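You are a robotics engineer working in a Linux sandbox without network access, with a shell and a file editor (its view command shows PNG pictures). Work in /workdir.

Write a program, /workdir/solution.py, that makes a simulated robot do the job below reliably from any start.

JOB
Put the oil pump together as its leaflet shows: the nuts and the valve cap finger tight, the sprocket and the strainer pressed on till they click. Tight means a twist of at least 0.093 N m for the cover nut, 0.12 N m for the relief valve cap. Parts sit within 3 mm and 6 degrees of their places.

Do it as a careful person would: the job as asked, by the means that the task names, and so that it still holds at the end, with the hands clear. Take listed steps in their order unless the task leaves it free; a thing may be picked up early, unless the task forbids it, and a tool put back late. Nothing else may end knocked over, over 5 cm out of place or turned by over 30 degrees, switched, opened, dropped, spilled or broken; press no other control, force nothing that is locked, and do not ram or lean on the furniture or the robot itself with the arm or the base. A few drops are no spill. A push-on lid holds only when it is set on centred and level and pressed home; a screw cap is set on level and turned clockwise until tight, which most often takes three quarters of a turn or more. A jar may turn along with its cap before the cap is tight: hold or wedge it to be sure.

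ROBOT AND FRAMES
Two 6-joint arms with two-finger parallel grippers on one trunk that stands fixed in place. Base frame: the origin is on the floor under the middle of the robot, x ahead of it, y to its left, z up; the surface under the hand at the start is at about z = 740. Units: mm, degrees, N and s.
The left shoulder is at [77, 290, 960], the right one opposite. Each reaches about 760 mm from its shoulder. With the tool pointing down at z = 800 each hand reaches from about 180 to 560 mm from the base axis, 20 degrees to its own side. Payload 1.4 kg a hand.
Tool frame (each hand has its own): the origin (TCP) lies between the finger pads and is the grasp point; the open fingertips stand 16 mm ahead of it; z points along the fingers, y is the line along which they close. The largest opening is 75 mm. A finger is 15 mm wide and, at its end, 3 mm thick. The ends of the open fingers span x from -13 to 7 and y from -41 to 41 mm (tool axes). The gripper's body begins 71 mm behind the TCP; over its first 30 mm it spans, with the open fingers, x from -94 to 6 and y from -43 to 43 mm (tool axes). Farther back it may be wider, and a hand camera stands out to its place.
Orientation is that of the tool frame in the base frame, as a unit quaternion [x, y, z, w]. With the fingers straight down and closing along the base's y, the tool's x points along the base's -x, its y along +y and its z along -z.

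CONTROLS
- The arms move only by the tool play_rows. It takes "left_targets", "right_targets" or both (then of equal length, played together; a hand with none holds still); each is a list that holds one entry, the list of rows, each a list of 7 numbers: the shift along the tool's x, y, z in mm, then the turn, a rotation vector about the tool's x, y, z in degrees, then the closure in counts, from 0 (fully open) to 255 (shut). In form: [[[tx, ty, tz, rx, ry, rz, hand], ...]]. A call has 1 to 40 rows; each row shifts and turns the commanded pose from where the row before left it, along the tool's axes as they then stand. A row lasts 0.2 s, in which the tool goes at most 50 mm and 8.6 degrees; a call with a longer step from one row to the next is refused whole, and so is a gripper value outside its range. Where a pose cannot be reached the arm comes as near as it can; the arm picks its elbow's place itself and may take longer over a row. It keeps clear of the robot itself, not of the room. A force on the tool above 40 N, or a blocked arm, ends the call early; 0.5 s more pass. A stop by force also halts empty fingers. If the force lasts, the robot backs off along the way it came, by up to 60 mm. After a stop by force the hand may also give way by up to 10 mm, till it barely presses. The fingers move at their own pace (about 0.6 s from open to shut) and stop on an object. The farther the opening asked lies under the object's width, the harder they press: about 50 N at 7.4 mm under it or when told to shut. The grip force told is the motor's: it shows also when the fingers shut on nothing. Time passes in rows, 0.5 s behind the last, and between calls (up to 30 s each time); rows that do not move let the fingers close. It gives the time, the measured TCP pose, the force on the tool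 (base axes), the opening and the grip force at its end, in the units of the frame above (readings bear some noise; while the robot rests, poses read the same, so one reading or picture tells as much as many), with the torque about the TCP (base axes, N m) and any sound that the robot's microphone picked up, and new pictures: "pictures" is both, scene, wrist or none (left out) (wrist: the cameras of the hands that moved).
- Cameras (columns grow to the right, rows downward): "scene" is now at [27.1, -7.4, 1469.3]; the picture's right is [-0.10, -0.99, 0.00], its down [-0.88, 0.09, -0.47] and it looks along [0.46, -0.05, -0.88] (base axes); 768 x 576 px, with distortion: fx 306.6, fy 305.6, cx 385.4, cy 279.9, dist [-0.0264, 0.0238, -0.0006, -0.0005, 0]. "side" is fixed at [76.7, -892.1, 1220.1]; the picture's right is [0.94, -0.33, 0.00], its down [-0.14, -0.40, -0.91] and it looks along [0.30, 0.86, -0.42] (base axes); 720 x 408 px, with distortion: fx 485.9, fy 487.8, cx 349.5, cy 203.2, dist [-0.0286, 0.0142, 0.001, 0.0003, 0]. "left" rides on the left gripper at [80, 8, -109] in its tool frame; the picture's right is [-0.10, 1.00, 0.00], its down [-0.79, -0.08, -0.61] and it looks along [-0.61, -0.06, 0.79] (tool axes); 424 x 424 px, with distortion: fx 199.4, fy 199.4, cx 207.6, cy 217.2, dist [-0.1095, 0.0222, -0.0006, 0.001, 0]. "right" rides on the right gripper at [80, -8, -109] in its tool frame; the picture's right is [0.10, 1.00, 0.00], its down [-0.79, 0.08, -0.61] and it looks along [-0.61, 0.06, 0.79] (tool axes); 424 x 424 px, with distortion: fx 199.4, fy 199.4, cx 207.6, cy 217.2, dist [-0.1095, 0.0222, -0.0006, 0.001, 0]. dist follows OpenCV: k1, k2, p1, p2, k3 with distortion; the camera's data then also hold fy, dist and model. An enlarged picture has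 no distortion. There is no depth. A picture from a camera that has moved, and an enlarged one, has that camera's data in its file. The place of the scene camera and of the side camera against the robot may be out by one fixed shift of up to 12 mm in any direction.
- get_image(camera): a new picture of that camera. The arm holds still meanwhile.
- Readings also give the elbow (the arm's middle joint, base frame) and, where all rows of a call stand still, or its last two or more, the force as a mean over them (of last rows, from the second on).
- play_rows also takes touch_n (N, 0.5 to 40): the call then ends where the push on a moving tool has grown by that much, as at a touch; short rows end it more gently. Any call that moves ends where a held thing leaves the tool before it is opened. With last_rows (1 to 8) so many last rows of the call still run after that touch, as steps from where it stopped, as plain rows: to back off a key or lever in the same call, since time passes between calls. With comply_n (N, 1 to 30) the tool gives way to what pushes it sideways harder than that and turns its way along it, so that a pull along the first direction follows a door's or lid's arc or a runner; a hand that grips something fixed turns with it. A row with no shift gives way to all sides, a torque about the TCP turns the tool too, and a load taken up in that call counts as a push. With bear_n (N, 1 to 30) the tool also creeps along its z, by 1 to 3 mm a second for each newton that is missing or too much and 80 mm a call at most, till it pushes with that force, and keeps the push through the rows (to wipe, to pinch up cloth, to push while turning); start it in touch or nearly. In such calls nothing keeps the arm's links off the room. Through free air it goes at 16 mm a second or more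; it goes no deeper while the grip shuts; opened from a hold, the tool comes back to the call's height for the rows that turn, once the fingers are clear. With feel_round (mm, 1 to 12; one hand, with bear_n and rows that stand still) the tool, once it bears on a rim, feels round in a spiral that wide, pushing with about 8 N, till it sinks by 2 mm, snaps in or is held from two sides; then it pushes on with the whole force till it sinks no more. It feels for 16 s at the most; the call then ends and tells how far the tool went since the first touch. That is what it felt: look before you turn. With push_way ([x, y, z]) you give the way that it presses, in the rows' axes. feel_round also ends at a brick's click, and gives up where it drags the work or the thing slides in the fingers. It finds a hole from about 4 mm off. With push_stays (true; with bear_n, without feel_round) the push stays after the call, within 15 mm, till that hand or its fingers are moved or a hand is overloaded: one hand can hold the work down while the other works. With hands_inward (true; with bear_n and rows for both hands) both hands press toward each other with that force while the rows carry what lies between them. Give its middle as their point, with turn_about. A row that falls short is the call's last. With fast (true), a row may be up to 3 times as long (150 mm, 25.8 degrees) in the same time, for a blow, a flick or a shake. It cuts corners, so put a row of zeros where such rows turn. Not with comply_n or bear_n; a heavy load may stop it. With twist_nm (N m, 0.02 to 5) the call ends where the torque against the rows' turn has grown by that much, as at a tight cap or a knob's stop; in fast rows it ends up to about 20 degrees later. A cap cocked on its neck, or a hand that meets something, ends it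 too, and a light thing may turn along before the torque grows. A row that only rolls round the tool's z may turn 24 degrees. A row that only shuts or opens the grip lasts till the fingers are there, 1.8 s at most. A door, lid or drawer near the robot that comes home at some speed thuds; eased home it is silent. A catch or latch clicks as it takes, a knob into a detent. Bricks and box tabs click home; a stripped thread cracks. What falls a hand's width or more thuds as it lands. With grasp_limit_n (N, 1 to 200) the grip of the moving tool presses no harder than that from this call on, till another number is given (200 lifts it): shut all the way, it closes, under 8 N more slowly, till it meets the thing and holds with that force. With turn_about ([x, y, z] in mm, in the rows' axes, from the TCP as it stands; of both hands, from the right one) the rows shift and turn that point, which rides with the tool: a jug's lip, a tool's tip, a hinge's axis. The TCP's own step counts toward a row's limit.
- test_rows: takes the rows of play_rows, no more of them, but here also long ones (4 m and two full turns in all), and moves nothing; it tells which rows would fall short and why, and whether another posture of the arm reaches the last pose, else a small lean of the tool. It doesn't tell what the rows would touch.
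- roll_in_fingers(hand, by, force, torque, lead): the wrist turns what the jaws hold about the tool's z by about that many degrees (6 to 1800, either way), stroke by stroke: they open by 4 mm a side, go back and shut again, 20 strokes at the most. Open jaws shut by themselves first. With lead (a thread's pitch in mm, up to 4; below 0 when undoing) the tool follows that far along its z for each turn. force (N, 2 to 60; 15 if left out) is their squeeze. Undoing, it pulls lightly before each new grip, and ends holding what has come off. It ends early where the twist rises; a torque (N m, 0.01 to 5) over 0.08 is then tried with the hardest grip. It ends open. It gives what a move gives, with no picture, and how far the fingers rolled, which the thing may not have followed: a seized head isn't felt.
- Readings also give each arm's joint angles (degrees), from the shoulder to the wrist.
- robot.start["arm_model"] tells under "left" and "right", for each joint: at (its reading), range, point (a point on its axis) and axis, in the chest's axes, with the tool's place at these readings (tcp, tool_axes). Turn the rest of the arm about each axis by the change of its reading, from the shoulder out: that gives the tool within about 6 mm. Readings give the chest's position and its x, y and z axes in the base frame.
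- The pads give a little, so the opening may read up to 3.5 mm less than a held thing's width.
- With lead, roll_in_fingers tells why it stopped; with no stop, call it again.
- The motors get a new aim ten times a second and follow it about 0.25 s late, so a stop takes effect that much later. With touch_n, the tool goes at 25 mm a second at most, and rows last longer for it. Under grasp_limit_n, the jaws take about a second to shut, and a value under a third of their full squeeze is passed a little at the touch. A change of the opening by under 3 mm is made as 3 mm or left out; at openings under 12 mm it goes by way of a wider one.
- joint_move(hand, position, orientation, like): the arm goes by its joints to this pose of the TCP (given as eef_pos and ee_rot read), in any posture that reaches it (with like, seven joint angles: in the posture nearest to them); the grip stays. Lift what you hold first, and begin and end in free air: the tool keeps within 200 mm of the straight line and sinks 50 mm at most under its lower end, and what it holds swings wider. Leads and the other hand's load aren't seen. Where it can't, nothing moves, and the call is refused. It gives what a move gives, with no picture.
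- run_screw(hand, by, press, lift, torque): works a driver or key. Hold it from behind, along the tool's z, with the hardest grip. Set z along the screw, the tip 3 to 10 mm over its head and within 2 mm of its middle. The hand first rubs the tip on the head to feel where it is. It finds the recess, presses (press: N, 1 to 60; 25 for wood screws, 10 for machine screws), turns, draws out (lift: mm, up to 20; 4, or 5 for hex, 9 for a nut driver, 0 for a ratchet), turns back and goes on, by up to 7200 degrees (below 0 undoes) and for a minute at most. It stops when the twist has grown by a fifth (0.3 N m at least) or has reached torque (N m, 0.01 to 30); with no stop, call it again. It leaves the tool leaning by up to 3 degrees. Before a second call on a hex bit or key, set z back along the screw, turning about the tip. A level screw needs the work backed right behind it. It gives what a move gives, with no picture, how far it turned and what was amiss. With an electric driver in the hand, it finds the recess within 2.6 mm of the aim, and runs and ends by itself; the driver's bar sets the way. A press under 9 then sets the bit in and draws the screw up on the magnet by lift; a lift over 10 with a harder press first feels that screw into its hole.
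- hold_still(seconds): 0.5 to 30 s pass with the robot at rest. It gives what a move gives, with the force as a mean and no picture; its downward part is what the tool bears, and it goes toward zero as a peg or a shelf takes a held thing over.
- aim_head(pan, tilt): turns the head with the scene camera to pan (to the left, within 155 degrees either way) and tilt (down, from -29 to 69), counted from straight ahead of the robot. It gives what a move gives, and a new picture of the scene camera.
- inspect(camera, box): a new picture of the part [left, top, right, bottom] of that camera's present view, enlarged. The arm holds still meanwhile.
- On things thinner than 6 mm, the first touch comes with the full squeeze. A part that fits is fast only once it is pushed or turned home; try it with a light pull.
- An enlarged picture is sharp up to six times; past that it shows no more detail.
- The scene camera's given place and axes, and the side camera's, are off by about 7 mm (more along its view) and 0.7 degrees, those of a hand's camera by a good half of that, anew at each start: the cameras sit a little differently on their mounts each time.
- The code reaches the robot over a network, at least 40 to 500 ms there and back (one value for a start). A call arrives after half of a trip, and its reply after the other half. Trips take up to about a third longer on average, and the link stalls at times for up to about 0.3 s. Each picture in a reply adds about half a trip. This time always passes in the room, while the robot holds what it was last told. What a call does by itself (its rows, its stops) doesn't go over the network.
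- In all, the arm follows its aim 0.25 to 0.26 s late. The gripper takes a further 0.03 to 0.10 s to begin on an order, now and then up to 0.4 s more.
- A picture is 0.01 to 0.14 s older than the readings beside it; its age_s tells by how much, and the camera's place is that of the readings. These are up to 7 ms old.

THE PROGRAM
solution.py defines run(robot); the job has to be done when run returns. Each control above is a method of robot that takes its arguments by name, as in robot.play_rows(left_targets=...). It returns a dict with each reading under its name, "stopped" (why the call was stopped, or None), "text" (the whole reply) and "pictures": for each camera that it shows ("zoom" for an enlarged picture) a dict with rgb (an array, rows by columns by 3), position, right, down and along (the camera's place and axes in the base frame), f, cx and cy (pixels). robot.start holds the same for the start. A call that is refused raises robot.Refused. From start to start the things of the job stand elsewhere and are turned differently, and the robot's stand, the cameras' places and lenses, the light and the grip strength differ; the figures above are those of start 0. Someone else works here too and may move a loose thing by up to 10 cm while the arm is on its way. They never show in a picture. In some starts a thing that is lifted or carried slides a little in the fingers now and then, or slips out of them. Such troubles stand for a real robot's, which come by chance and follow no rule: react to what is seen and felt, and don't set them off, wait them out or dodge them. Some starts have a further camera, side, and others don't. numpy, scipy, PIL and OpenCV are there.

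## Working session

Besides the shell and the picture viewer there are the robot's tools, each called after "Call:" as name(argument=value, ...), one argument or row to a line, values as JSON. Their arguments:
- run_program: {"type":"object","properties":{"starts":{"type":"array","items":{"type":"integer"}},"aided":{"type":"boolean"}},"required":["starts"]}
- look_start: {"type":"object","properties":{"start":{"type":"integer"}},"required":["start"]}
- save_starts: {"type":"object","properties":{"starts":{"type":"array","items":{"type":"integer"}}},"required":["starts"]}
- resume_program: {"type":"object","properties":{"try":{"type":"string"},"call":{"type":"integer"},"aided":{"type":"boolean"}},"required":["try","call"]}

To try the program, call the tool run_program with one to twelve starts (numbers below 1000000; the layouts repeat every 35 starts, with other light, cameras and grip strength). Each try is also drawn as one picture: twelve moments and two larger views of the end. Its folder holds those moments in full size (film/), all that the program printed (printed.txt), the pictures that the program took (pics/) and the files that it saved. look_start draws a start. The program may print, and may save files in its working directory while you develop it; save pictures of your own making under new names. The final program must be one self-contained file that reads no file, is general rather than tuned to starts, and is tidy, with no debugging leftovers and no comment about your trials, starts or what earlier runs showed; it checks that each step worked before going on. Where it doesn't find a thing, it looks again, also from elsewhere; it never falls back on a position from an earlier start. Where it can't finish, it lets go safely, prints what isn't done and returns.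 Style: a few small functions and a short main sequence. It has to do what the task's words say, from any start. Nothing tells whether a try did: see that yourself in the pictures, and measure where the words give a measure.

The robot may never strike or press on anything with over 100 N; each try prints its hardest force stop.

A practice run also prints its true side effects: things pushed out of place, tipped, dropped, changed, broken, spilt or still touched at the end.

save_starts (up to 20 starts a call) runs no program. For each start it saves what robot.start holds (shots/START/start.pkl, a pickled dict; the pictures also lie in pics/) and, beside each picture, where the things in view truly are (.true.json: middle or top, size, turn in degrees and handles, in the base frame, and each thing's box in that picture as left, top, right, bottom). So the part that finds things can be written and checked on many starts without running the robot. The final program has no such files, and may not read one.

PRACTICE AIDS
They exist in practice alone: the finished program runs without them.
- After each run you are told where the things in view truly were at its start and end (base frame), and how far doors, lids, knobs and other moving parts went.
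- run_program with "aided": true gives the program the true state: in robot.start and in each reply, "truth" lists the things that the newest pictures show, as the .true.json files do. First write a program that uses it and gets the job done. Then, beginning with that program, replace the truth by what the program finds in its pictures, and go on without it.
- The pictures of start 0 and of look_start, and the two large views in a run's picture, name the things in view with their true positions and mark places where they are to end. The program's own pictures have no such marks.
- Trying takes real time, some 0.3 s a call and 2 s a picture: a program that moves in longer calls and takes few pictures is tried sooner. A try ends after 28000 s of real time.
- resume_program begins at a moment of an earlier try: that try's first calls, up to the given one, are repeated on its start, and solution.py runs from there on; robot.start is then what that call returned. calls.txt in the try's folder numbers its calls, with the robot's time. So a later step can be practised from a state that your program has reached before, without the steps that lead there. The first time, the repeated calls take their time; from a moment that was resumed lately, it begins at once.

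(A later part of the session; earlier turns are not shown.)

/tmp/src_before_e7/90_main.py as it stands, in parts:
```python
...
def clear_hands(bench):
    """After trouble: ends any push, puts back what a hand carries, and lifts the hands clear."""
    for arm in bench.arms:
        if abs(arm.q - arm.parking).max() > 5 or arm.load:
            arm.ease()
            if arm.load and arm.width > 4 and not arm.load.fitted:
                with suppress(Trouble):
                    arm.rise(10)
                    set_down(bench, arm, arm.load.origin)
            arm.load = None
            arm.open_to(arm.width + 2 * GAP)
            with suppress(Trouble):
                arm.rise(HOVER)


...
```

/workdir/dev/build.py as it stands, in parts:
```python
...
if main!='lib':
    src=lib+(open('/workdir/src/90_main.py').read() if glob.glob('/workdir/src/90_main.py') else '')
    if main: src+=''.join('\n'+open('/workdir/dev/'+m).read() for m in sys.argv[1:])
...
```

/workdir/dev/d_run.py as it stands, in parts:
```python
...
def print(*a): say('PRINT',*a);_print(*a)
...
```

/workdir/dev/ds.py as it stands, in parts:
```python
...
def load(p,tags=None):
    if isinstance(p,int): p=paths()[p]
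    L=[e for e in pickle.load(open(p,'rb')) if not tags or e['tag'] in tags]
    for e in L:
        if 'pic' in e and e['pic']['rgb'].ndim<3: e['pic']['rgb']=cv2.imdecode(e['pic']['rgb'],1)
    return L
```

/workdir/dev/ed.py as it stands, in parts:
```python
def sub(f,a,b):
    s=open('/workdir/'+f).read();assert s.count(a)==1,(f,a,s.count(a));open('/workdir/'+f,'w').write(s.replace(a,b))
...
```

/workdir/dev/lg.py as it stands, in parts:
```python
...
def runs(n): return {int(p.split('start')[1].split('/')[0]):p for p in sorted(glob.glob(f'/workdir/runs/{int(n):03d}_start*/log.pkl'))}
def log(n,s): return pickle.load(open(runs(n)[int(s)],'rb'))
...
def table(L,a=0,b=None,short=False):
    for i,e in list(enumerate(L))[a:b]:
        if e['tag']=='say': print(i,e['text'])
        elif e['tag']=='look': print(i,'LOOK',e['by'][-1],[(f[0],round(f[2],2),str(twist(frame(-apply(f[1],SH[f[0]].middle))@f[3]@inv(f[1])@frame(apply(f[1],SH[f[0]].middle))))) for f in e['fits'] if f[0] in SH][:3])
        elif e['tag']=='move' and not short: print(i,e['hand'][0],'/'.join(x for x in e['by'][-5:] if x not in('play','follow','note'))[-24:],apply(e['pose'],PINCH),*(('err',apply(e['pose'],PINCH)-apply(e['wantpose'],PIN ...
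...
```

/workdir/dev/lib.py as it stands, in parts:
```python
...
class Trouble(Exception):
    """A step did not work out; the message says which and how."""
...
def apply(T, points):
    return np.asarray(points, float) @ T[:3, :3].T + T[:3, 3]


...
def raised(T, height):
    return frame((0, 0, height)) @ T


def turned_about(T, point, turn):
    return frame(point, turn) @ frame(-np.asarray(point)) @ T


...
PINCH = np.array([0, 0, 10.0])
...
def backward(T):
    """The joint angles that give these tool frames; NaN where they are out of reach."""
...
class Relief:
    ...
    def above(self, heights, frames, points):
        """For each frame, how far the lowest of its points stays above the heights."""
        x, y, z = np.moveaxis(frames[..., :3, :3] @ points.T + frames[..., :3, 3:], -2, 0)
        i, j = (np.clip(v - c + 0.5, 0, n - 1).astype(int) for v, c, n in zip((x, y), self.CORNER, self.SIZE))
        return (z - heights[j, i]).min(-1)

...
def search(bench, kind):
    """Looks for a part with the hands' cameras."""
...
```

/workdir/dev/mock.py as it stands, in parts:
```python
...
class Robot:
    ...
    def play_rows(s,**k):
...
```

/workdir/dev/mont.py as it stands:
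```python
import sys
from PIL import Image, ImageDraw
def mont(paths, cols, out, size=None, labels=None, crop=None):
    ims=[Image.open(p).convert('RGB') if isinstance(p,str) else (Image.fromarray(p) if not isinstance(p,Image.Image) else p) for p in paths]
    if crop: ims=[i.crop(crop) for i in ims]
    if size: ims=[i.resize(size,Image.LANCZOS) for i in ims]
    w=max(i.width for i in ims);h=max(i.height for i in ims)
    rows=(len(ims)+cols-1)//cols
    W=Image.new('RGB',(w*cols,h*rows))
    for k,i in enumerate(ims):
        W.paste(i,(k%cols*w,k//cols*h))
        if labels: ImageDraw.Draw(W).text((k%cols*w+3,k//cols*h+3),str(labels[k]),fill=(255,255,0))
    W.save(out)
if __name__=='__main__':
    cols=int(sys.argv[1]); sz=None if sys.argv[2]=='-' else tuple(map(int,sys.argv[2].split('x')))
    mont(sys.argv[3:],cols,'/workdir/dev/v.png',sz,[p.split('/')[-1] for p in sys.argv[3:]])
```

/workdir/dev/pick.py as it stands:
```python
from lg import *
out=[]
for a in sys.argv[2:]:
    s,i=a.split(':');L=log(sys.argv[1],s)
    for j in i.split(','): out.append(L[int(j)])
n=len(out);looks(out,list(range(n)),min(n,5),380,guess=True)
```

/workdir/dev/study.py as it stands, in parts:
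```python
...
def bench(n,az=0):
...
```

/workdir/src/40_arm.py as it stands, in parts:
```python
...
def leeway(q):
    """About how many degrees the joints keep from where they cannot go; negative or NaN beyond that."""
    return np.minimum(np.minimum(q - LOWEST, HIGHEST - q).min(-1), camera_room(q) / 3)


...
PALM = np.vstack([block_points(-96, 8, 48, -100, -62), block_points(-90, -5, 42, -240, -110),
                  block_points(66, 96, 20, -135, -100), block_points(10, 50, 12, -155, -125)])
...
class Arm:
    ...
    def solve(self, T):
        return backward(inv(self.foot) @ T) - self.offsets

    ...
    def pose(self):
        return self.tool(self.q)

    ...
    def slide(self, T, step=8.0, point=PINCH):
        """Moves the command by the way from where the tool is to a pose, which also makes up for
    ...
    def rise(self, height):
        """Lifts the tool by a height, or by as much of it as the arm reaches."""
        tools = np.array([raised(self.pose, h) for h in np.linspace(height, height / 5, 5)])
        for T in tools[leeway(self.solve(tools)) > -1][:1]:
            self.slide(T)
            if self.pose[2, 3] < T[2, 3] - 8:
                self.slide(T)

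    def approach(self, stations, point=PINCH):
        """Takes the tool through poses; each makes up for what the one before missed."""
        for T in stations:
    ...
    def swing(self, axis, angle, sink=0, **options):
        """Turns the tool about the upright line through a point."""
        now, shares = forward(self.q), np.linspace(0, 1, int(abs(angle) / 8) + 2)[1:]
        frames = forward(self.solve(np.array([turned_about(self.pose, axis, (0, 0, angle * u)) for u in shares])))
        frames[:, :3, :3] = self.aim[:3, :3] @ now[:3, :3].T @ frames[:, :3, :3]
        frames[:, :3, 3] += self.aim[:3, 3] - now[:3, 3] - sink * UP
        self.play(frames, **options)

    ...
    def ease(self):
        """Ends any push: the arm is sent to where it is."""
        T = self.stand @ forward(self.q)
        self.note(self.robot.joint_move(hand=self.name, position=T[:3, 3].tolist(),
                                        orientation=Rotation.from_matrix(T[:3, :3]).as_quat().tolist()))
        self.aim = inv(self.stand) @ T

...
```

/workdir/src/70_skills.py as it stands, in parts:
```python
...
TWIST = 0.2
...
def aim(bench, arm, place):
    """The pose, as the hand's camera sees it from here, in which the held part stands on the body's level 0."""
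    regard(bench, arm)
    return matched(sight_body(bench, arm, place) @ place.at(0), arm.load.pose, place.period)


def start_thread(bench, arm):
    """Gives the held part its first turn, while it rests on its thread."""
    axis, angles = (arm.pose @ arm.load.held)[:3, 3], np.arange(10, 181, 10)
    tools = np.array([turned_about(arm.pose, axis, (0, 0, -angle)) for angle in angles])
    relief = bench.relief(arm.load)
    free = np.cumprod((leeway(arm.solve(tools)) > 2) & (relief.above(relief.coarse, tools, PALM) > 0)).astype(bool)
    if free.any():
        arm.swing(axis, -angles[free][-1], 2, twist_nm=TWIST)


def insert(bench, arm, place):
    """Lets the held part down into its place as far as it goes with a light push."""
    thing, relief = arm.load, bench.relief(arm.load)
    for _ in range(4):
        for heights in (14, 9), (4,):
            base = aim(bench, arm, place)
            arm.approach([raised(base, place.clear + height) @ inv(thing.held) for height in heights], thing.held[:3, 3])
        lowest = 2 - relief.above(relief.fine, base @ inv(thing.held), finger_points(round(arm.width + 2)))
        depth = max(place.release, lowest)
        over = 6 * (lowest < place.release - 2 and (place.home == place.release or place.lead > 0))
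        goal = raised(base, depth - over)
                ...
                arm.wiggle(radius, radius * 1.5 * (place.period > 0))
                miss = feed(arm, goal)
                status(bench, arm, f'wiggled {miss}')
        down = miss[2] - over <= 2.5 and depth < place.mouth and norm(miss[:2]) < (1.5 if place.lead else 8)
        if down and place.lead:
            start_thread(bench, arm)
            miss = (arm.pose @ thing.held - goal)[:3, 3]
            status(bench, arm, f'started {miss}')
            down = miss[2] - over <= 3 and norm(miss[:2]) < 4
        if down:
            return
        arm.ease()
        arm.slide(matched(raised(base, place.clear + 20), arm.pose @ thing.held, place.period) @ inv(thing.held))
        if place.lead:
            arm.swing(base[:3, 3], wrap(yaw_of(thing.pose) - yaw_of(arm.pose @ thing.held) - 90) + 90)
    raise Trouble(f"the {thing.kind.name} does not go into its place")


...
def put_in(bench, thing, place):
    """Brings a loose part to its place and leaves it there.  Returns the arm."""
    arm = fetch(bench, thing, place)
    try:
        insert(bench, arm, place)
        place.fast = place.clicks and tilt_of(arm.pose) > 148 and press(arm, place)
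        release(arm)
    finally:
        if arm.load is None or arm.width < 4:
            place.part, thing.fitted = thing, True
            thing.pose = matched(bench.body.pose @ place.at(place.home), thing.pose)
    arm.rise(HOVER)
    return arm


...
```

```bash
cd /workdir/dev; export OPENBLAS_NUM_THREADS=1; cat d_run.py; python3 - <<'E'
from lg import *
import re
rows=[]
for n in range(17,25):
    for s,p in runs(n).items():
        try: L=log(n,s)
        except Exception as ex: continue
        for i,e in enumerate(L):
            if e['tag']=='say' and e['text'].strip().startswith('started'):
                v=np.array(re.search(r'\[(.*?)\]',e['text']).group(1).split(),float)
                j=i-1
                while not(L[j]['tag']=='say' and ('fed' in L[j]['text'] or 'wiggled' in L[j]['text'])): j-=1
                k=j
                while 'over' not in L[k].get('text','')[:60] or L[k]['tag']!='say': k-=1
                over=float(re.search(r'over (\d)',L[k]['text']).group(1))
                rows.append((n,s,i,np.hypot(*v[:2]),v[2]-over,L[i-1]['q'][2],L[i+1]['by'][-2:] if 'by' in L[i+1] else None,e['text']))
print(len(rows))
a=np.array([r[3:6] for r in rows]);print(np.percentile(a,[5,25,50,75,90,95,99],axis=0))
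for r in rows:
    if r[3]>3 or r[4]>2.2 or r[5]<40: print(r[:3],np.array(r[3:6]),r[6],r[7][:110])
E
```

```text
B=[];_run=run;_print=print
def print(*a): say('PRINT',*a);_print(*a)
def status(b,arm,label):
    thing=arm.load;P=inv(b.body.pose)@arm.pose@thing.held;r=arm.reply
    say(f"  {label}: at",P[:3,3],'tilt %.1f'%tilt_of(P),'yaw %.0f'%yaw_of(P),'F',r[arm.name+'_force'],'Mz',r[arm.name+'_wrist_torque'][2],'w',arm.width,'lag %.1f'%arm.lag,(arm.stopped or '')[:40],r.get('heard') or '')
_settle=settle
def settle(b,arm,place):
    h=_settle(b,arm,place);say('  seen %.2f'%[e for e in LOG if e['tag']=='look'][-1]['fits'][0][2],'high %.1f'%(-99 if h is None else h),twist(inv(b.body.pose)@place.part.pose));return h
_overview=overview
def overview(robot):
    tr=robot.aim_head(pan=0,tilt=60).get('truth');v=_overview(robot);LOG.append(dict(tag='overview',truth=tr,jpg=cv2.imencode('.jpg',v.rgb,[cv2.IMWRITE_JPEG_QUALITY,97,cv2.IMWRITE_JPEG_SAMPLING_FACTOR,cv2.IMWRITE_JPEG_SAMPLING_FACTOR_444])[1],camera=v.camera,focal=v.focal,centre=v.centre));return v
def state(b): return dict(tag='bench',body=b.body.pose,things=[(t.kind.name,t.pose,t.fitted) for t in b.things],fixtures=[(t.kind.name,t.pose) for t in b.fixtures],correction=b.correction,table=b.table,arms=[(a.foot,a.offsets,a.mount,a.magnify) for a in b.arms])
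_survey=survey
def survey(b):
    B[:]=[b];_survey(b);LOG.append(state(b));say('survey',len([t for t in b.things if t.kind.grip]),'parts',[f'{t.kind.name} {tilt_of(t.pose):.0f}' for t in b.things if tilt_of(t.pose)>5])
_adjust=adjust
def adjust(arm,*a): arm.misses=_adjust(arm,*a);return arm.misses
_calibrate=calibrate
def calibrate(a,*x):
    try: _calibrate(a,*x)
    finally: say(a.name,'cal',getattr(a,'misses',None),'foot',(a.foot-a.stand)[:3,3],'off',a.offsets,'mag %.4f'%a.magnify)
_recognise=recognise
def recognise(v,kind,*a):
    r=_recognise(v,kind,*a)
    if hasattr(v,'entry'): v.entry['fits']=[(NAMES[id(kind.shape)],r[1],*r)];say('  recognised',kind.name,'%.2f'%r[0],r[1][:3,3],'tilt %.0f'%tilt_of(r[1]),'low %.1f'%kind.shape.lowest(r[1]))
    return r
_examine=examine
def examine(b,t):
    p=t.middle;r=_examine(b,t);say('  moved by',t.middle-p,r);LOG.append(state(b));return r
_mount=mount
def mount(b,place): say('>>',place.kind.name,'t',max(a.reply['time_s'] for a in b.arms));_mount(b,place)
def run(robot):
    try: _run(robot)
    except Exception: print('Trace',traceback.format_exc()[-900:])
    finally: dump()
_run0=_run
HOME={'drive gear':[(-16,0,798)],'idler gear':[(16,0,779)],'pump cover':[(0,0,807)],'relief plunger':[(94,0,767)],'relief spring':[(94,0,792)],'cover nut':[(*s,806) for s in STUDS],'drive sprocket':[(-16,0,833)],'relief valve cap':[(94,0,816)],'pickup strainer':[(-92,0,806)]}
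def _run(robot):
    _run0(robot)
    tr=robot.aim_head(pan=0,tilt=60).get('truth') or []
    for b in [t for t in tr if t['name']=='oil pump body']:
        T=inv(frame((*b['centre'][:2],0),(0,0,b['yaw'])))
        rows=[(min(norm(apply(T,t['centre'])-h) for h in HOME[t['name']]),t['tilt'],t['name']) for t in tr if t['name'] in HOME]
        _print('END',len(rows),'parts, worst %.1f mm %s;'%max(rows)[::2],'tilts',[(n,t) for _,t,n in rows if t>1])
226
[[  0.3  -1.7  35.5]
 [  0.7  -0.6  42.1]
 [  1.    0.1  71.3]
 [  1.6   0.6  89.7]
 [  2.2   1.  118.4]
 [  2.5   1.5 127.4]
 [  5.2   2.1 139.2]]
(18, 35, 203) [ 0.9  1.1 39.2] ['release', 'ease']   started [ 0.3 -0.9  7.1]: at [46.5  1.4 68.3] tilt 0.6 yaw -69 F [5.5, 2.4, 4.0] Mz 0.03 w 11.8 lag 13.0  
(18, 35, 396) [ 0.2  0.3 34.5] ['release', 'ease']   started [ 0.2 -0.1  6.3]: at [-46.9  31.   68. ] tilt 0.2 yaw -19 F [-1.0, -2.1, 2.9] Mz 0.0 w 11.8 lag 11.8
(18, 43, 537) [ 2.5  0.5 36.1] ['insert', 'ease']   started [ 2.3 -1.1  6.5]: at [-47.9 -30.6  67.9] tilt 1.4 yaw 51 F [3.0, 3.3, 0.5] Mz 0.0 w 12.1 lag 9.6  
(19, 72, 959) [ 1.3  0.9 34.4] ['release', 'ease']   started [ 0.  -1.3  6.9]: at [-47.4 -30.5  68.8] tilt 0.5 yaw 71 F [1.7, 3.2, 3.2] Mz 0.07 w 12.0 lag 14.7  
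(19, 72, 1224) [ 2.3 -1.5 39.1] ['release', 'ease']   started [ 1.  -2.1  4.5]: at [94.   0.6 70.6] tilt 1.2 yaw 50 F [-2.9, -2.5, 2.4] Mz 0.05 w 20.7 lag 11.1  
(19, 77, 204) [ 5.4  3.9 36.4] ['insert', 'ease']   started [4.7 2.7 9.9]: at [52.5  4.3 71. ] tilt 2.1 yaw 11 F [-7.0, -5.4, 3.9] Mz 0.06 w 12.0 lag 16.5  
(19, 83, 197) [ 1.3 -0.5 39.2] ['release', 'ease']   started [ 0.5 -1.2  5.5]: at [48.   0.7 66.4] tilt 0.9 yaw -159 F [-5.1, -6.8, 1.8] Mz 0.0 w 11.9 lag 10.7  
(19, 91, 578) [ 0.9  1.5 37.7] ['release', 'ease']   started [0.9 0.2 7.5]: at [-48.4 -29.2  68.2] tilt 0.8 yaw -98 F [1.1, 2.8, 3.0] Mz -0.02 w 12.1 lag 13.5  
(19, 97, 357) [ 2.5  1.2 36.6] ['release', 'ease']   started [ 1.6 -1.9  7.2]: at [-45.3  30.3  68.7] tilt 0.4 yaw 1 F [2.5, 3.3, 4.0] Mz -0.02 w 12.0 lag 13.0  
(20, 50, 543) [ 2.1 -0.2 38. ] ['release', 'ease']   started [ 1.1 -1.8  5.8]: at [-45.3  32.6  67.8] tilt 0.6 yaw 62 F [0.0, -0.8, 2.5] Mz 0.07 w 11.8 lag 12.2 
(20, 50, 1117) [ 1.4 -0.6 31.9] ['release', 'ease']   started [-0.9 -1.1  5.4]: at [93.7 -1.6 69.9] tilt 0.5 yaw 110 F [-2.0, -1.5, 2.6] Mz 0.03 w 20.7 lag 9.5  
(20, 52, 522) [ 0.5  0.6 37.3] ['release', 'ease']   started [-0.4 -0.3  6.6]: at [-47.7  31.6  67.9] tilt 0.3 yaw 90 F [-2.7, 1.2, 2.3] Mz -0.02 w 11.8 lag 11.9
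(20, 53, 199) [ 0.4 -0.6 37. ] ['release', 'ease']   started [ 0.3 -0.2  5.4]: at [47.9  0.5 67.1] tilt 0.4 yaw 50 F [-6.3, -5.2, 2.0] Mz 0.06 w 11.9 lag 12.0  
(20, 53, 1197) [ 0.9 -0.6 37.7] ['release', 'ease']   started [ 0.1 -0.9  5.4]: at [94.6  0.2 70.4] tilt 0.7 yaw 101 F [1.9, 3.7, 4.8] Mz 0.01 w 20.8 lag 10.3  
(20, 81, 362) [ 1.6  0.4 38. ] ['release', 'ease']   started [-0.8 -1.4  6.4]: at [47.4 -0.5 67.8] tilt 0.6 yaw -69 F [-1.3, 0.7, 2.9] Mz 0.04 w 12.0 lag 12.3  
(20, 81, 1202) [ 0.2 -0.3 35.9] ['release', 'ease']   started [-0.1 -0.2  5.7]: at [95.  -0.8 70.5] tilt 0.4 yaw -80 F [5.7, -1.8, 3.3] Mz 0.05 w 20.8 lag 9.4  
(21, 116, 226) [ 0.1  0.6 37.8] ['release', 'ease']   started [0.1 0.1 6.6]: at [48.  -0.3 67.9] tilt 0.7 yaw -69 F [-0.4, 0.7, 2.9] Mz 0.02 w 11.9 lag 13.5  
(21, 116, 1063) [ 0.8 -0.9 35.9] ['release', 'ease']   started [-0.5  0.6  5.1]: at [96.6 -0.7 69.8] tilt 0.6 yaw -139 F [-4.4, 0.6, 2.3] Mz 0.04 w 20.7 lag 10.7  
(21, 63, 344) [ 0.3 -0.3 37.6] ['release', 'ease']   started [-0.1 -0.3  5.7]: at [-47.4  29.7  68.2] tilt 1.0 yaw -179 F [-1.9, -1.7, 3.1] Mz 0.01 w 12.0 lag 11
(21, 63, 680) [ 1.6  0.3 39.5] ['release', 'ease']   started [ 0.1 -1.6  6.3]: at [-46.4 -30.4  67.1] tilt 0.5 yaw 31 F [-5.7, -5.6, 1.5] Mz 0.05 w 12.0 lag 10.4
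(21, 67, 201) [ 1.   0.3 39.1] ['release', 'ease']   started [ 0.5 -0.9  6.3]: at [47.1  2.3 67.8] tilt 0.1 yaw 60 F [-0.6, -1.9, 3.8] Mz 0.03 w 12.0 lag 11.4  
(22, 105, 229) [ 2.1  0.3 32. ] ['release', 'ease']   started [-0.2 -2.1  6.3]: at [48.  -0.4 67.9] tilt 0.3 yaw -79 F [-6.2, -2.8, 2.8] Mz 0.01 w 12.0 lag 13.0  
(22, 105, 437) [ 0.5  0.8 36.4] ['release', 'ease']   started [-0.3 -0.4  6.8]: at [-46.6  30.6  68.3] tilt 0.6 yaw -9 F [0.8, 0.6, 4.0] Mz -0.01 w 12.0 lag 12.0 
(22, 105, 801) [ 0.4 -1.  32.8] ['release', 'ease']   started [ 0.2 -0.4  5. ]: at [93.6  1.1 70.9] tilt 0.3 yaw 111 F [0.5, -1.0, 2.5] Mz 0.05 w 20.8 lag 9.0  
(22, 109, 238) [ 1.   0.2 33.1] ['release', 'ease']   started [ 0.5 -0.9  6.2]: at [47.3  2.  68. ] tilt 0.3 yaw -40 F [-3.3, -2.5, 1.3] Mz 0.03 w 12.0 lag 9.6  
(22, 109, 1021) [ 1.2 -1.6 33.7] ['release', 'ease']   started [ 0.9 -0.8  4.4]: at [94.8  2.1 70.3] tilt 0.8 yaw -30 F [-5.0, -2.2, 1.5] Mz 0.03 w 20.8 lag 10.4  
(22, 64, 351) [ 3.4  1.7 35.3] ['release', 'ease']   started [2.2 2.6 7.7]: at [-48.6  33.9  68.8] tilt 0.9 yaw -19 F [-5.6, -4.8, 1.1] Mz 0.04 w 11.9 lag 14.0  
(24, 110, 811) [ 11.6 -15.9  36.3] ['insert', 'ease']   started [-7.9 -8.5 -9.9]: at [87.2 -7.9 55. ] tilt 3.2 yaw -10 F [-5.5, -5.2, 1.5] Mz 0.04 w 20.7 lag -0.3  
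(24, 111, 503) [ 1.7  0.6 31.5] ['release', 'ease']   started [-1.3 -1.1  6.6]: at [-46.3 -30.9  68.9] tilt 0.6 yaw 141 F [-2.2, -2.9, 0.6] Mz -0.02 w 12.0 lag 8.
(24, 111, 719) [ 1.8  0.2 39.7] ['release', 'ease']   started [ 0.4 -1.8  6.2]: at [95.  -0.5 70.8] tilt 0.0 yaw -39 F [4.5, 3.6, 4.2] Mz 0.05 w 20.8 lag 10.7  
(24, 112, 206) [15.1 17.  31.5] ['insert', 'ease']   started [12.6  8.4 23. ]: at [61.5  7.2 83.4] tilt 4.1 yaw -49 F [3.3, 1.7, 4.6] Mz 0.1 w 12.0 lag 31.1  
(24, 112, 233) [ 4.5 -1.9 37.2] ['insert', 'ease']   started [3.1 3.2 4.1]: at [50.2  5.9 69.6] tilt 2.8 yaw -51 F [-4.4, -8.2, 1.7] Mz 0.07 w 12.0 lag 11.8  
(24, 115, 234) [ 1.6  0.3 32.1] ['release', 'ease']   started [-0.7 -1.4  6.3]: at [48.  -1.6 67.2] tilt 0.4 yaw 21 F [-3.7, -1.8, 3.0] Mz -0.01 w 11.8 lag 11.1  
(24, 115, 569) [ 1.5  0.  37.5] ['release', 'ease']   started [-0.3 -1.5  6. ]: at [-46.2  28.1  66.6] tilt 0.8 yaw -139 F [-1.9, -1.9, 1.6] Mz 0.0 w 11.8 lag 11.
(24, 115, 986) [ 2.1 -0.6 31.9] ['release', 'ease']   started [ 0.  -2.1  5.4]: at [95.   0.2 69.7] tilt 0.5 yaw -30 F [-3.4, -1.0, 6.3] Mz 0.01 w 20.6 lag 14.0  
(24, 119, 209) [ 0.6 -0.5 37.3] ['release', 'ease']   started [-0.5  0.3  5.5]: at [45.3  1.6 67.8] tilt 0.4 yaw -9 F [-7.9, 1.6, 3.3] Mz 0.07 w 12.0 lag 13.4  
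(24, 119, 549) [ 1.   1.  39.1] ['release', 'ease']   started [-0.9 -0.5  7. ]: at [-47.5  31.4  68. ] tilt 0.3 yaw 171 F [-2.5, -0.4, 2.5] Mz 0.0 w 11.8 lag 12.9
(24, 119, 988) [ 0.5 -1.4 39.6] ['release', 'ease']   started [0.  0.5 4.6]: at [93.8  0.5 70.2] tilt 0.5 yaw 51 F [-4.1, 1.0, 2.7] Mz 0.03 w 20.8 lag 12.8  
(24, 122, 350) [ 1.4  1.6 38.7] ['release', 'ease']   started [ 0.8 -1.1  7.6]: at [-48.2  35.   69.2] tilt 0.2 yaw 92 F [3.4, 3.3, 5.8] Mz 0.06 w 11.9 lag 12.4  
(24, 132, 380) [ 0.4  0.8 39.9] ['release', 'ease']   started [-0.4  0.   6.8]: at [-47.3  32.1  68.6] tilt 0.3 yaw 60 F [-1.1, -4.5, 2.7] Mz -0.01 w 12.0 lag 10.
(24, 99, 349) [ 2.8  0.6 36.5] ['release', 'ease']   started [2.6 1.1 6.6]: at [-49.1  32.6  67.1] tilt 0.9 yaw 41 F [-3.7, -3.1, 1.1] Mz 0.03 w 11.9 lag 13.2  
```

```bash
cd /workdir/dev; export OPENBLAS_NUM_THREADS=1; python3 - <<'E'
from lg import *
out=[]
for n in (21,22,24):
    for s,p in runs(n).items():
        L=log(n,s)
        for i,e in enumerate(L):
            if e['tag']=='move' and 'rise' in e['by'] and 'wantpose' in e:
                err=e['pose'][2,3]-e['wantpose'][2,3]
                second='rise' in L[i-1].get('by',[]) and L[i-1]['tag']=='move'
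                out.append((second,err,n,s,i,e['by'][0:3],e['w']))
a=np.array([o[1] for o in out if not o[0]]);print(len(a),np.percentile(a,[0,1,5,50,95]))
for o in out:
    if o[0] and o[1]<-3: print(o)
print(sum(o[0] for o in out))
E
python3 lg.py t 24 110 796 826 | cut -c1-200
```

```text
941 [-29.5 -21.7 -14.9  -5.6  -1.5]
(True, np.float64(-3.5219321773082584), 22, 105, 66, ['take', 'rise', 'slide'], 11.0)
(True, np.float64(-4.800169804001939), 22, 106, 67, ['take', 'rise', 'slide'], 11.2)
(True, np.float64(-4.4164118988534256), 22, 109, 148, ['take', 'rise', 'slide'], 0.0)
(True, np.float64(-8.491049820844864), 24, 112, 238, ['clear_hands', 'rise', 'slide'], 12.0)
142
796 r rise/slide/slide [ 560.2 -230.3  789.9] err [ 0.1 -0.2 -1. ] F [ 0.5 -0.7 -1.2] Mz 0.01 w 20.7  
797 LOOK regard [('relief valve cap', 0.66, '[ 4.3  1.5 -1.7  0.7  0.   0.1]')]
798 r hover/move/travel [546.4  26.3 849.4] F [-2.5 -0.7 -1.6] Mz 0.04 w 20.7  
799 LOOK regard [('relief valve cap', 0.67, '[ 1.2  3.7 -1.3 -0.   0.  -0. ]')]
800 LOOK sight_body [('oil pump body', 0.63, '[0.1 1.8 1.  0.2 0.1 0.2]')]
801 r approach/slide/slide [550.9  29.8 851.3] err [ 1.8 -0.7  3.1] F [ 0.8 -0.3  0.1] Mz 0.01 w 20.7  
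802 r approach/slide/slide [549.1  30.8 844.8] err [0.1 0.3 1.6] F [ 0.6  0.8 -1. ] Mz 0.0 w 20.7  
803 LOOK regard [('relief valve cap', 0.68, '[ 1.2  3.6 -1.2  0.  -0.   0. ]')]
804 LOOK sight_body [('oil pump body', 0.64, '[-0.2  1.6  0.7  0.2  0.1  0.2]')]
805 r approach/slide/slide [547.5  30.2 835.8] err [-1.1 -0.1 -2. ] F [-1.4 -0.4 -0.9] Mz 0.0 w 20.7  
806 r feed/slide/slide [548.7  29.5 831.9] err [ 0.  -0.8  2.1] F [-3.2 -2.8  0.5] Mz 0.02 w 20.7  
807 r feed/slide/slide [548.6  29.9 832. ] err [-0.1 -0.4  5.7] F [-4.8 -4.   2.5] Mz 0.04 w 20.7  
808 r feed/slide/slide [548.5  30.  831.9] err [-0.2 -0.3  5.6] F [-4.5 -3.7  4.3] Mz 0.01 w 20.7  
809   fed [-0.3 -0.3  5.6] over 6: at [93.2  1.6 70.5] tilt 0.4 yaw 80 F [-4.5, -3.7, 4.3] Mz 0.01 w 20.7 lag 12.0  
810 r nsert/start_thread/swing [541.2  23.3 816.4] F [-5.5 -5.2  1.5] Mz 0.04 w 20.7  
811   started [-7.9 -8.5 -9.9]: at [87.2 -7.9 55. ] tilt 3.2 yaw -10 F [-5.5, -5.2, 1.5] Mz 0.04 w 20.7 lag -0.3  
812 r mount/put_in/insert/ease [551.4  29.3 832.7] F [5.9 5.8 3. ] Mz 0.07 w 20.7  
813 r insert/slide/slide [550.7  31.2 832.9] err [  2.4   0.3 -20.9] F [ 3.3  2.3 -3.6] Mz 0.05 w 20.7  
814 r put_in/insert/swing [549.2  27.2 832. ] F [-0.7  1.8 -5.8] Mz -0.05 w 20.7  
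815 LOOK regard [('relief valve cap', 0.74, '[ 1.3  3.5 -1.4  1.4 -0.3 -0.1]')]
816 LOOK sight_body [('oil pump body', 0.65, '[ 0.5 -0.7  0.5 -0.   0.  -0.1]')]
817 r approach/slide/slide [549.2  27.5 833. ] err [ -0.1  -0.4 -14.9] F [  5.1   4.7 -10.4] Mz -0.07 w 20.7  
818 r approach/slide/slide [537.6  25.2 851.5] err [-11.7  -2.6   8.5] F [ 1.8  0.3 -0.9] Mz -0.04 w 20.7  
819 LOOK regard [('relief valve cap', 0.67, '[ 1.3  4.  -1.6  1.3 -0.3  0.2]')]
820 LOOK sight_body [('oil pump body', 0.63, '[ 1.1  0.7  0.3  0.   0.  -0.2]')]
821 r approach/slide/slide [546.   30.6 849.7] err [-3.9  1.7 11.8] F [-0.6 -0.8 -0.1] Mz 0.0 w 20.7  
822 r feed/slide/slide [550.4  29.1 843.9] err [0.5 0.2 0.1] F [ 0.  -1.1 -0.6] Mz 0.0 w 20.7  
823 r feed/slide/slide [550.8  29.6 840.8] err [0.9 0.7 2.9] F [ 0.5  0.4 -0.7] Mz -0.01 w 20.7  
824 r feed/slide/slide [549.6  27.5 832.6] err [-0.3 -1.4 -2.2] F [ 0.8 -0.6 -0.7] Mz -0.01 w 20.7  
825 r feed/slide/slide [549.3  28.  832.4] err [-0.6 -0.9  5.8] F [-0.8 -0.6  3.3] Mz 0.0 w 20.7  
```

```bash
cd /workdir/dev; cp -r ../src /tmp/src_before_e8; python3 - <<'E'
from ed import *
f='src/70_skills.py'
sub(f,'''    """Gives the held part its first turn, while it rests on its thread."""
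    axis, angles = (arm.pose @ arm.load.held)[:3, 3], np.arange(10, 181, 10)
    tools = np.array([turned_about(arm.pose, axis, (0, 0, -angle)) for angle in angles])
    relief = bench.relief(arm.load)
    free = np.cumprod((leeway(arm.solve(tools)) > 2) & (relief.above(relief.coarse, tools, PALM) > 0)).astype(bool)
    if free.any():
        arm.swing(axis, -angles[free][-1], 2, twist_nm=TWIST)
''','''    """Gives the held part its first turn, while it rests on its thread; a shorter one if the arm has to stretch."""
    axis, angles = (arm.pose @ arm.load.held)[:3, 3], np.arange(10, 181, 10)
    tools = np.array([turned_about(arm.pose, axis, (0, 0, -angle)) for angle in angles])
    q, relief = arm.solve(tools), bench.relief(arm.load)
    free = (leeway(q) > 2) & ((q[:, 2] > 42) | (angles <= 70)) & (relief.above(relief.coarse, tools, PALM) > 0)
    if free[0]:
        arm.swing(axis, -angles[np.cumprod(free).sum() - 1], 2, twist_nm=TWIST)


def astray(bench, arm, place):
    """Whether the held part is seen off its thread.  Otherwise it may have caught and must not be pulled."""
    arm.ease()
    with suppress(Trouble):
        miss = (raised(aim(bench, arm, place), place.release) - arm.load.pose)[:3, 3]
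        return norm(miss[:2]) > 4.5 or abs(miss[2]) > 7
    return False
''')
sub(f,'''            down = miss[2] - over <= 3 and norm(miss[:2]) < 4
''','''            down = miss[2] - over <= 3 and norm(miss[:2]) < 4 or not astray(bench, arm, place)
''')
sub(f,'''        insert(bench, arm, place)
        place.fast =''','''        insert(bench, arm, place)
        thing.fitted = True
        place.fast =''')
sub(f,'''        if arm.load is None or arm.width < 4:
''','''        if thing.fitted or arm.width < 4:
''')
f='src/40_arm.py'
sub(f,'''            if self.pose[2, 3] < T[2, 3] - 8:
                self.slide(T)
''','''            if self.pose[2, 3] < T[2, 3] - 8:
                self.slide(T)
            if self.pose[2, 3] < T[2, 3] - 11:
                raise Trouble(f"the {self.name} hand is held fast")
''')
sub('src/90_main.py','arm.rise(10)','arm.rise(15)')
E
cat ed.py; export OPENBLAS_NUM_THREADS=1; python3 says.py 24 156 | cut -c1-200 | head -90
```

```text
def sub(f,a,b):
    s=open('/workdir/'+f).read();assert s.count(a)==1,(f,a,s.count(a));open('/workdir/'+f,'w').write(s.replace(a,b))
def cut(f,a,b,new):
    s=open('/workdir/'+f).read();i=s.index(a);j=s.index(b,i) if b else len(s);open('/workdir/'+f,'w').write(s[:i]+new+s[j:])
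===== 156
10 survey 11 parts ['strainer 75']
29 left cal [1.3 1.3 0.9 1.1 1.1 1.  1.4 2.5] foot [-20.   17.    2.4] off [-0.2  0.8 -1.5 -5.3  0.3  1.1] mag 1.0021
49 right cal [0.9 0.4 1.3 1.  0.6 0.6 1.4 0.7] foot [12.7  9.2  1.1] off [-0.4  0.8  0.4  0.1 -1.9  3.1] mag 0.9972
51 >> drive gear t 153.8
54   recognised drive gear 1.32 [531.7  -3.4 739.2] tilt 0 low 739.2
55   moved by [ 0.3  1.2 -0.5] True
57 plan drive gear right final=True grip 65 tilt 0>0 cost 3.3 lean 24>24 q [32. 54. 62. 39.  2. -1.] [19. 34. 93. 28.  3. -1.] 0.0s
83   fed [0.5 0.8 5.3] over 6: at [-13.6  -0.3  15.4] tilt 0.5 yaw 20 F [-1.8, 0.3, 8.7] Mz 0.02 w 11.1 lag 10.1  
89   seen 0.70 high -0.0 [-16.3  -0.1  16.2   0.1   0.5  20.5]
90 >> idler gear t 210.1
94   recognised idler gear 0.88 [738.4 109.5 742.1] tilt 0 low 742.1
95   moved by [ 5.9 -1.4  2.1] True
97 plan idler gear left final=False grip 25 tilt 0>0 cost 60.8 lean 55>55 q [-16.  84.  30.  17.   1.  -1.] [-33.  42. 117. -21.  31.  23.] 0.2s
102 PRINT Attempt 1 at the idler gear: the left arm cannot reach that far.
106 PRINT Attempt 2 at the idler gear: the left arm did not arrive: stopped in row 34 (left hand): the arm was blocked; the commanded pose is now the measured one.
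113 survey 11 parts ['strainer 74']
114 >> idler gear t 263.4
118   recognised idler gear 0.86 [738.4 109.8 742.2] tilt 0 low 742.1
119   moved by [ 5.8 -1.1  2.2] True
123   recognised idler gear 0.77 [738.6 111.5 742.2] tilt 0 low 742.2
124   moved by [0.2 1.7 0. ] True
126 plan idler gear left final=False grip 25 tilt 0>0 cost 58.6 lean 55>55 q [-16.  83.  31.  17.   2.  -1.] [-33.  42. 117. -21.  31.  23.] 0.1s
129 PRINT Attempt 3 at the idler gear: the left arm did not arrive: it was held up.
139 survey 11 parts ['strainer 74']
140 >> idler gear t 330.3
144   recognised idler gear 0.86 [738.1 109.3 741.9] tilt 0 low 741.9
145   moved by [ 5.5 -1.6  1.9] True
149   recognised idler gear 0.87 [737.8 110.7 742.3] tilt 0 low 742.3
150   moved by [-0.3  1.5  0.3] True
152 plan idler gear left final=False grip 25 tilt 0>0 cost 58.5 lean 55>55 q [-16.  83.  32.  16.   1.  -1.] [-33.  42. 117. -21.  31.  23.] 0.2s
156 PRINT Attempt 4 at the idler gear: the idler gear is not where it was.
168 survey 11 parts ['strainer 75']
169 >> idler gear t 401.1
173   recognised idler gear 0.81 [738.  110.  741.9] tilt 0 low 741.9
174   moved by [ 5.5 -0.9  1.9] True
180   recognised idler gear 0.79 [734.9 113.5 741.6] tilt 0 low 741.6
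181   moved by [-3.1  3.5 -0.3] True
183 plan idler gear left final=False grip 25 tilt 0>0 cost 54.3 lean 55>55 q [-16.  81.  36.  14.   2.  -1.] [-33.  42. 117. -21.  31.  23.] 0.1s
188 PRINT Attempt 5 at the idler gear: the left arm cannot reach that far.
199 survey 11 parts ['strainer 75']
200 >> idler gear t 501.6
204   recognised idler gear 0.87 [737.7 109.6 741.8] tilt 0 low 741.8
205   moved by [ 5.2 -1.3  1.8] True
209   recognised idler gear 0.87 [738.8 110.4 742. ] tilt 0 low 742.0
210   moved by [1.  0.8 0.2] True
212 plan idler gear left final=False grip 25 tilt 0>0 cost 64.4 lean 55>55 q [-16.  84.  30.  17.   1.  -1.] [-33.  42. 117. -21.  31.  23.] 0.1s
216 PRINT Attempt 6 at the idler gear: the idler gear is not where it was.
227 survey 11 parts ['strainer 74']
228 >> idler gear t 574.0
232   recognised idler gear 0.85 [738.9 110.  741.7] tilt 0 low 741.7
233   moved by [ 6.3 -0.8  1.7] True
237   recognised idler gear 0.76 [737.5 111.2 741.8] tilt 0 low 741.8
238   moved by [-1.4  1.2  0.1] True
240 plan idler gear left final=False grip 25 tilt 0>0 cost 59.3 lean 55>55 q [-16.  83.  32.  16.   1.  -1.] [-41.  33. 129.  -7. -48. -53.] 0.1s
244 PRINT Attempt 7 at the idler gear: the idler gear is not where it was.
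256 survey 11 parts ['strainer 75']
257 >> idler gear t 643.5
261   recognised idler gear 0.87 [736.8 111.6 741.5] tilt 0 low 741.5
262   moved by [4.2 0.7 1.5] True
266   recognised idler gear 0.87 [738.3 113.6 741.8] tilt 0 low 741.8
267   moved by [1.5 1.9 0.3] True
269 plan idler gear left final=False grip 25 tilt 0>0 cost 53.9 lean 55>55 q [-16.  83.  32.  16.   1.  -1.] [-35.  50. 101. -20.  -9.  -8.] 0.1s
277 PRINT Attempt 8 at the idler gear: the fingers missed the idler gear.
282 PRINT Not done: idler gear, cover, nut, nut, nut, plunger, spring, valve cap, sprocket, strainer.
```

```bash
cd /workdir/dev; export OPENBLAS_NUM_THREADS=1; python3 - <<'E'
from lg import *
L=log(24,156)
for a,b in ((97,107),(126,131),(152,157),(183,189),(269,279)):
    for i in range(a,b):
        e=L[i]
        if e['tag']=='move': print(i,e['by'][-3:],apply(e['pose'],PINCH),'q',e['q'].round(),'aim',backward(e['aim']).round() if 'aim' in e else None,'F',e['F'],'w',e['w'],(e['stopped'] or '')[:70],'OUT' if 'out of reach' in (e['text'] or '') else '')
        else: table(L,i,i+1)
    print()
E
python3 pick.py 24 156:93,155,215,272 2>&1 | tail -3; ls /workdir/runs | tail -30
```

```text
97 plan idler gear left final=False grip 25 tilt 0>0 cost 60.8 lean 55>55 q [-16.  84.  30.  17.   1.  -1.] [-33.  42. 117. -21.  31.  23.] 0.2s
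98 ['open_to', 'play', 'play'] [656.8 143.1 815.9] q [-16.  64.  49.  32.   5.  27.] aim [-16.  65.  48.  33.   6.  27.] F [-0.9, 0.3, 0.2] w 27.3  
99 ['travel', 'play', 'play'] [714.3 117.7 770.9] q [-16.  84.  27.  23.   2.  -1.] aim [-16.  80.  30.  21.   1.  -1.] F [7.7, -2.8, -2.2] w 27.3  
100 LOOK spot [('idler gear', 0.37, '[ 1.6 10.8 -8.9  1.8  2.5 10.3]')]
101 ['slide', 'play', 'play'] [725.9 121.1 781.9] q [-18.  87.  20.  24.  -9.  -7.] aim [-18.  84.  22.  23.  -9.  -7.] F [4.8, -1.2, -0.9] w 27.3  
102 PRINT Attempt 1 at the idler gear: the left arm cannot reach that far.
103 ['fill', 'clear_hands', 'ease'] [727.6 121.6 787.8] q [-18.  86.  22.  23.  -9.  -7.] aim None F [2.6, -1.8, -2.0] w 27.3  
104 ['open_to', 'play', 'play'] [722.4 123.3 770.6] q [-18.  88.  20.  25.  -9.  -7.] aim [-18.  87.  20.  24.  -9.  -7.] F [3.4, -1.3, -0.8] w 37.3  
105 ['travel', 'play', 'play'] [ 160.   415.4 1007.3] q [ 41. -22. 115.  87.   1.   0.] aim [ 40. -22. 112.  86.  -0.   0.] F [-0.9, -0.4, -2.4] w 37.3 stopped in row 34 (left hand): the arm was blocked; the commanded pose 
106 PRINT Attempt 2 at the idler gear: the left arm did not arrive: stopped in row 34 (left hand): the arm was blocked; the commanded pose is now the measured one.

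126 plan idler gear left final=False grip 25 tilt 0>0 cost 58.6 lean 55>55 q [-16.  83.  31.  17.   2.  -1.] [-33.  42. 117. -21.  31.  23.] 0.1s
127 ['open_to', 'play', 'play'] [649.5 127.8 827.5] q [-20.  65.  46.  35. -10.   2.] aim [-21.  64.  47.  35.  -9.   0.] F [0.1, -0.9, -0.6] w 27.0  
128 ['travel', 'play', 'play'] [719.4 128.8 774.3] q [-15.  86.  23.  26.   1.   1.] aim [-16.  80.  31.  20.   2.  -1.] F [5.5, -1.6, -2.3] w 27.0  
129 PRINT Attempt 3 at the idler gear: the left arm did not arrive: it was held up.
130 ['fill', 'clear_hands', 'ease'] [717.5 128.8 771.5] q [-15.  86.  23.  26.   1.   1.] aim None F [5.2, -0.9, -1.4] w 27.0  

152 plan idler gear left final=False grip 25 tilt 0>0 cost 58.5 lean 55>55 q [-16.  83.  32.  16.   1.  -1.] [-33.  42. 117. -21.  31.  23.] 0.2s
153 ['open_to', 'play', 'play'] [657.8 109.2 816. ] q [-18.  65.  50.  28.  -5. -28.] aim [-18.  65.  49.  29.  -6. -28.] F [0.4, 0.5, 0.9] w 27.0  
154 ['travel', 'play', 'play'] [724. 114. 808.] q [-16.  79.  31.  20.   1.  -1.] aim [-16.  80.  32.  20.   1.  -1.] F [5.5, -1.2, 0.9] w 27.0  
155 LOOK spot [('idler gear', 0.14, '[  0.3 -10.1   7.9  -2.4  -2.   21.2]')]
156 PRINT Attempt 4 at the idler gear: the idler gear is not where it was.

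183 plan idler gear left final=False grip 25 tilt 0>0 cost 54.3 lean 55>55 q [-16.  81.  36.  14.   2.  -1.] [-33.  42. 117. -21.  31.  23.] 0.1s
184 ['open_to', 'play', 'play'] [ 169.2  424.9 1020.2] q [ 40. -22. 112.  86.  -0.  -0.] aim [ 40. -22. 112.  86.  -0.   0.] F [-0.5, 0.2, 1.5] w 27.0  
185 ['travel', 'play', 'play'] [ 185.2 -375.4 1012.8] q [-40. -22. 112.  86.   0.   0.] aim [-40. -22. 112.  86.   0.  -0.] F [0.5, -0.2, 0.1] w 75.1  
186 ['travel', 'play', 'play'] [724.7 118.1 810.5] q [-16.  77.  34.  18.   1.  -1.] aim [-16.  77.  36.  17.   2.  -1.] F [2.0, -1.4, 0.3] w 27.0  
187 LOOK spot [('idler gear', 0.37, '[ 5.9 -3.3  5.3 -0.8 -1.8 -0.3]')]
188 PRINT Attempt 5 at the idler gear: the left arm cannot reach that far.

269 plan idler gear left final=False grip 25 tilt 0>0 cost 53.9 lean 55>55 q [-16.  83.  32.  16.   1.  -1.] [-35.  50. 101. -20.  -9.  -8.] 0.1s
270 ['open_to', 'play', 'play'] [649.7 117.2 821.3] q [-17.  63.  50.  31.  -2. -20.] aim [-17.  64.  50.  31.  -2. -20.] F [-0.8, -0.8, 0.3] w 27.3  
271 ['travel', 'play', 'play'] [722.6 118.6 801.9] q [-16.  78.  34.  18.   1.  -1.] aim [-16.  79.  32.  19.   1.  -1.] F [-2.1, 0.4, 1.4] w 27.3  
272 LOOK spot [('idler gear', 0.43, '[-1.4  1.  -6.   0.8  1.7 -1. ]')]
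273 ['slide', 'play', 'play'] [719.5 118.4 776.7] q [-16.  81.  34.  17.   2.  -0.] aim [-16.  82.  32.  17.   2.   0.] F [-0.6, 0.1, 0.2] w 27.3  
274 ['slide', 'play', 'play'] [722.9 119.1 773.6] q [-16.  83.  30.  18.   2.  -0.] aim [-15.  84.  30.  18.   2.   0.] F [3.5, -0.6, 0.7] w 27.3  
275 ['slide', 'play', 'play'] [721.7 120.7 761.2] q [-16.  83.  32.  15.   2.  -0.] aim [-16.  84.  33.  15.   2.   0.] F [1.8, -0.4, -0.4] w 27.3  
276 ['open_to', 'play', 'play'] [722.1 120.5 759. ] q [-16.  84.  31.  16.   2.   0.] aim [-16.  84.  33.  15.   2.   0.] F [1.8, -1.2, 0.2] w 0.0  
277 PRINT Attempt 8 at the idler gear: the fingers missed the idler gear.
278 ['fill', 'clear_hands', 'ease'] [722.  120.3 757.1] q [-16.  85.  30.  17.   2.   0.] aim None F [4.4, -1.2, -0.5] w 0.0  

021_start64
021_start65
021_start67
021_start68
021_start69
022_start105
022_start106
022_start108
022_start109
022_start114
022_start118
022_start123
022_start131
022_start138
022_start61
022_start64
022_start68
023_start51
024_start110
024_start111
024_start112
024_start115
024_start119
024_start121
024_start122
024_start124
024_start132
024_start136
024_start156
024_start99
```

View /workdir/dev/v.png

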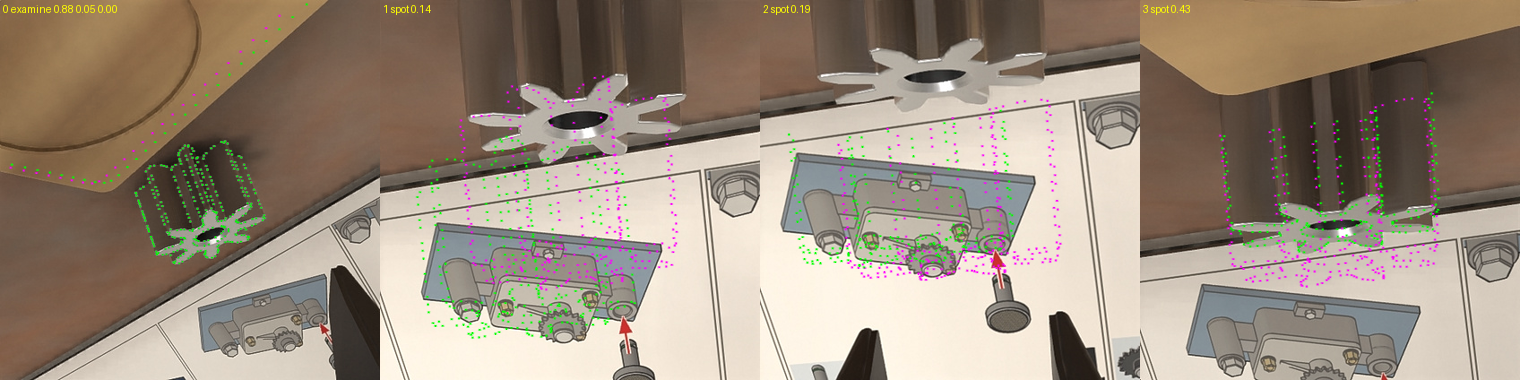

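```bash
cd /workdir; ls runs/024_start156 runs/024_start156/film | head -40; ls shots | head -50 | tr '\n' ' '; cat runs/024_start156/printed.txt | tail -30 | cut -c1-250
```

```text
runs/024_start156:
calls.txt
film
film.png
log.pkl
pics
printed.txt
solution.py

runs/024_start156/film:
00_0s.png
01_21s.png
02_88s.png
03_122s.png
04_162s.png
05_200s.png
06_263s.png
07_317s.png
08_388s.png
09_488s.png
10_630s.png
11_703s.png
0 1 10 11 12 13 14 15 16 17 18 19 2 20 21 22 23 24 25 26 27 28 29 3 30 31 32 33 34 4 5 6 7 8 9 Attempt 1 at the idler gear: the left arm cannot reach that far.
Attempt 2 at the idler gear: the left arm did not arrive: stopped in row 34 (left hand): the arm was blocked; the commanded pose is now the measured one.
Attempt 3 at the idler gear: the left arm did not arrive: it was held up.
Attempt 4 at the idler gear: the idler gear is not where it was.
Attempt 5 at the idler gear: the left arm cannot reach that far.
Attempt 6 at the idler gear: the idler gear is not where it was.
Attempt 7 at the idler gear: the idler gear is not where it was.
Attempt 8 at the idler gear: the fingers missed the idler gear.
Not done: idler gear, cover, nut, nut, nut, plunger, spring, valve cap, sprocket, strainer.
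END 11 parts, worst 406.2 mm pump cover; tilts [('pickup strainer', 74)]
MB 244 cpu 189 calls 145 looks 46
```

```bash
cd /workdir/dev; export OPENBLAS_NUM_THREADS=1; python3 - <<'E'
from lg import *
L=log(24,156);print(L[154]['t'],L[153]['t'])
E
grep -n -E " 34[0-9]\.| 35[0-9]\." ../runs/024_start156/calls.txt | cut -c1-150 | head -20; head -3 ../runs/024_start156/calls.txt | cut -c1-200
cat > /workdir/solution.py <<'E'
def run(robot):
    def show(tag, r):
        print(tag, r["time_s"], r["left_eef_pos"], r["left_joint angles"][1:5], r["left_force"])
    show("start", robot.start)
    for k in range(12):
        show("hold", robot.hold_still(seconds=0.5))
    for k in range(3):
        show("up", robot.play_rows(left_targets=[[[0, 0, -4, 0, 0, 0, 163]] * 3]))
        for j in range(4):
            show("hold", robot.hold_still(seconds=0.5))
E
```

```text
366.1 363.4
141:141 354.5 s play_rows
142:142 355.8 s play_rows
143:143 356.1 s inspect
1 4.6 s play_rows
2 7.7 s play_rows
3 10.2 s play_rows
```

```bash
cd /workdir; sed -n 143,149p runs/024_start156/calls.txt
```

```text
143 356.1 s inspect
144 360.5 s play_rows
145 360.9 s inspect
146 363.4 s play_rows
147 366.1 s play_rows
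148 366.5 s inspect
149 367.9 s joint_move
```

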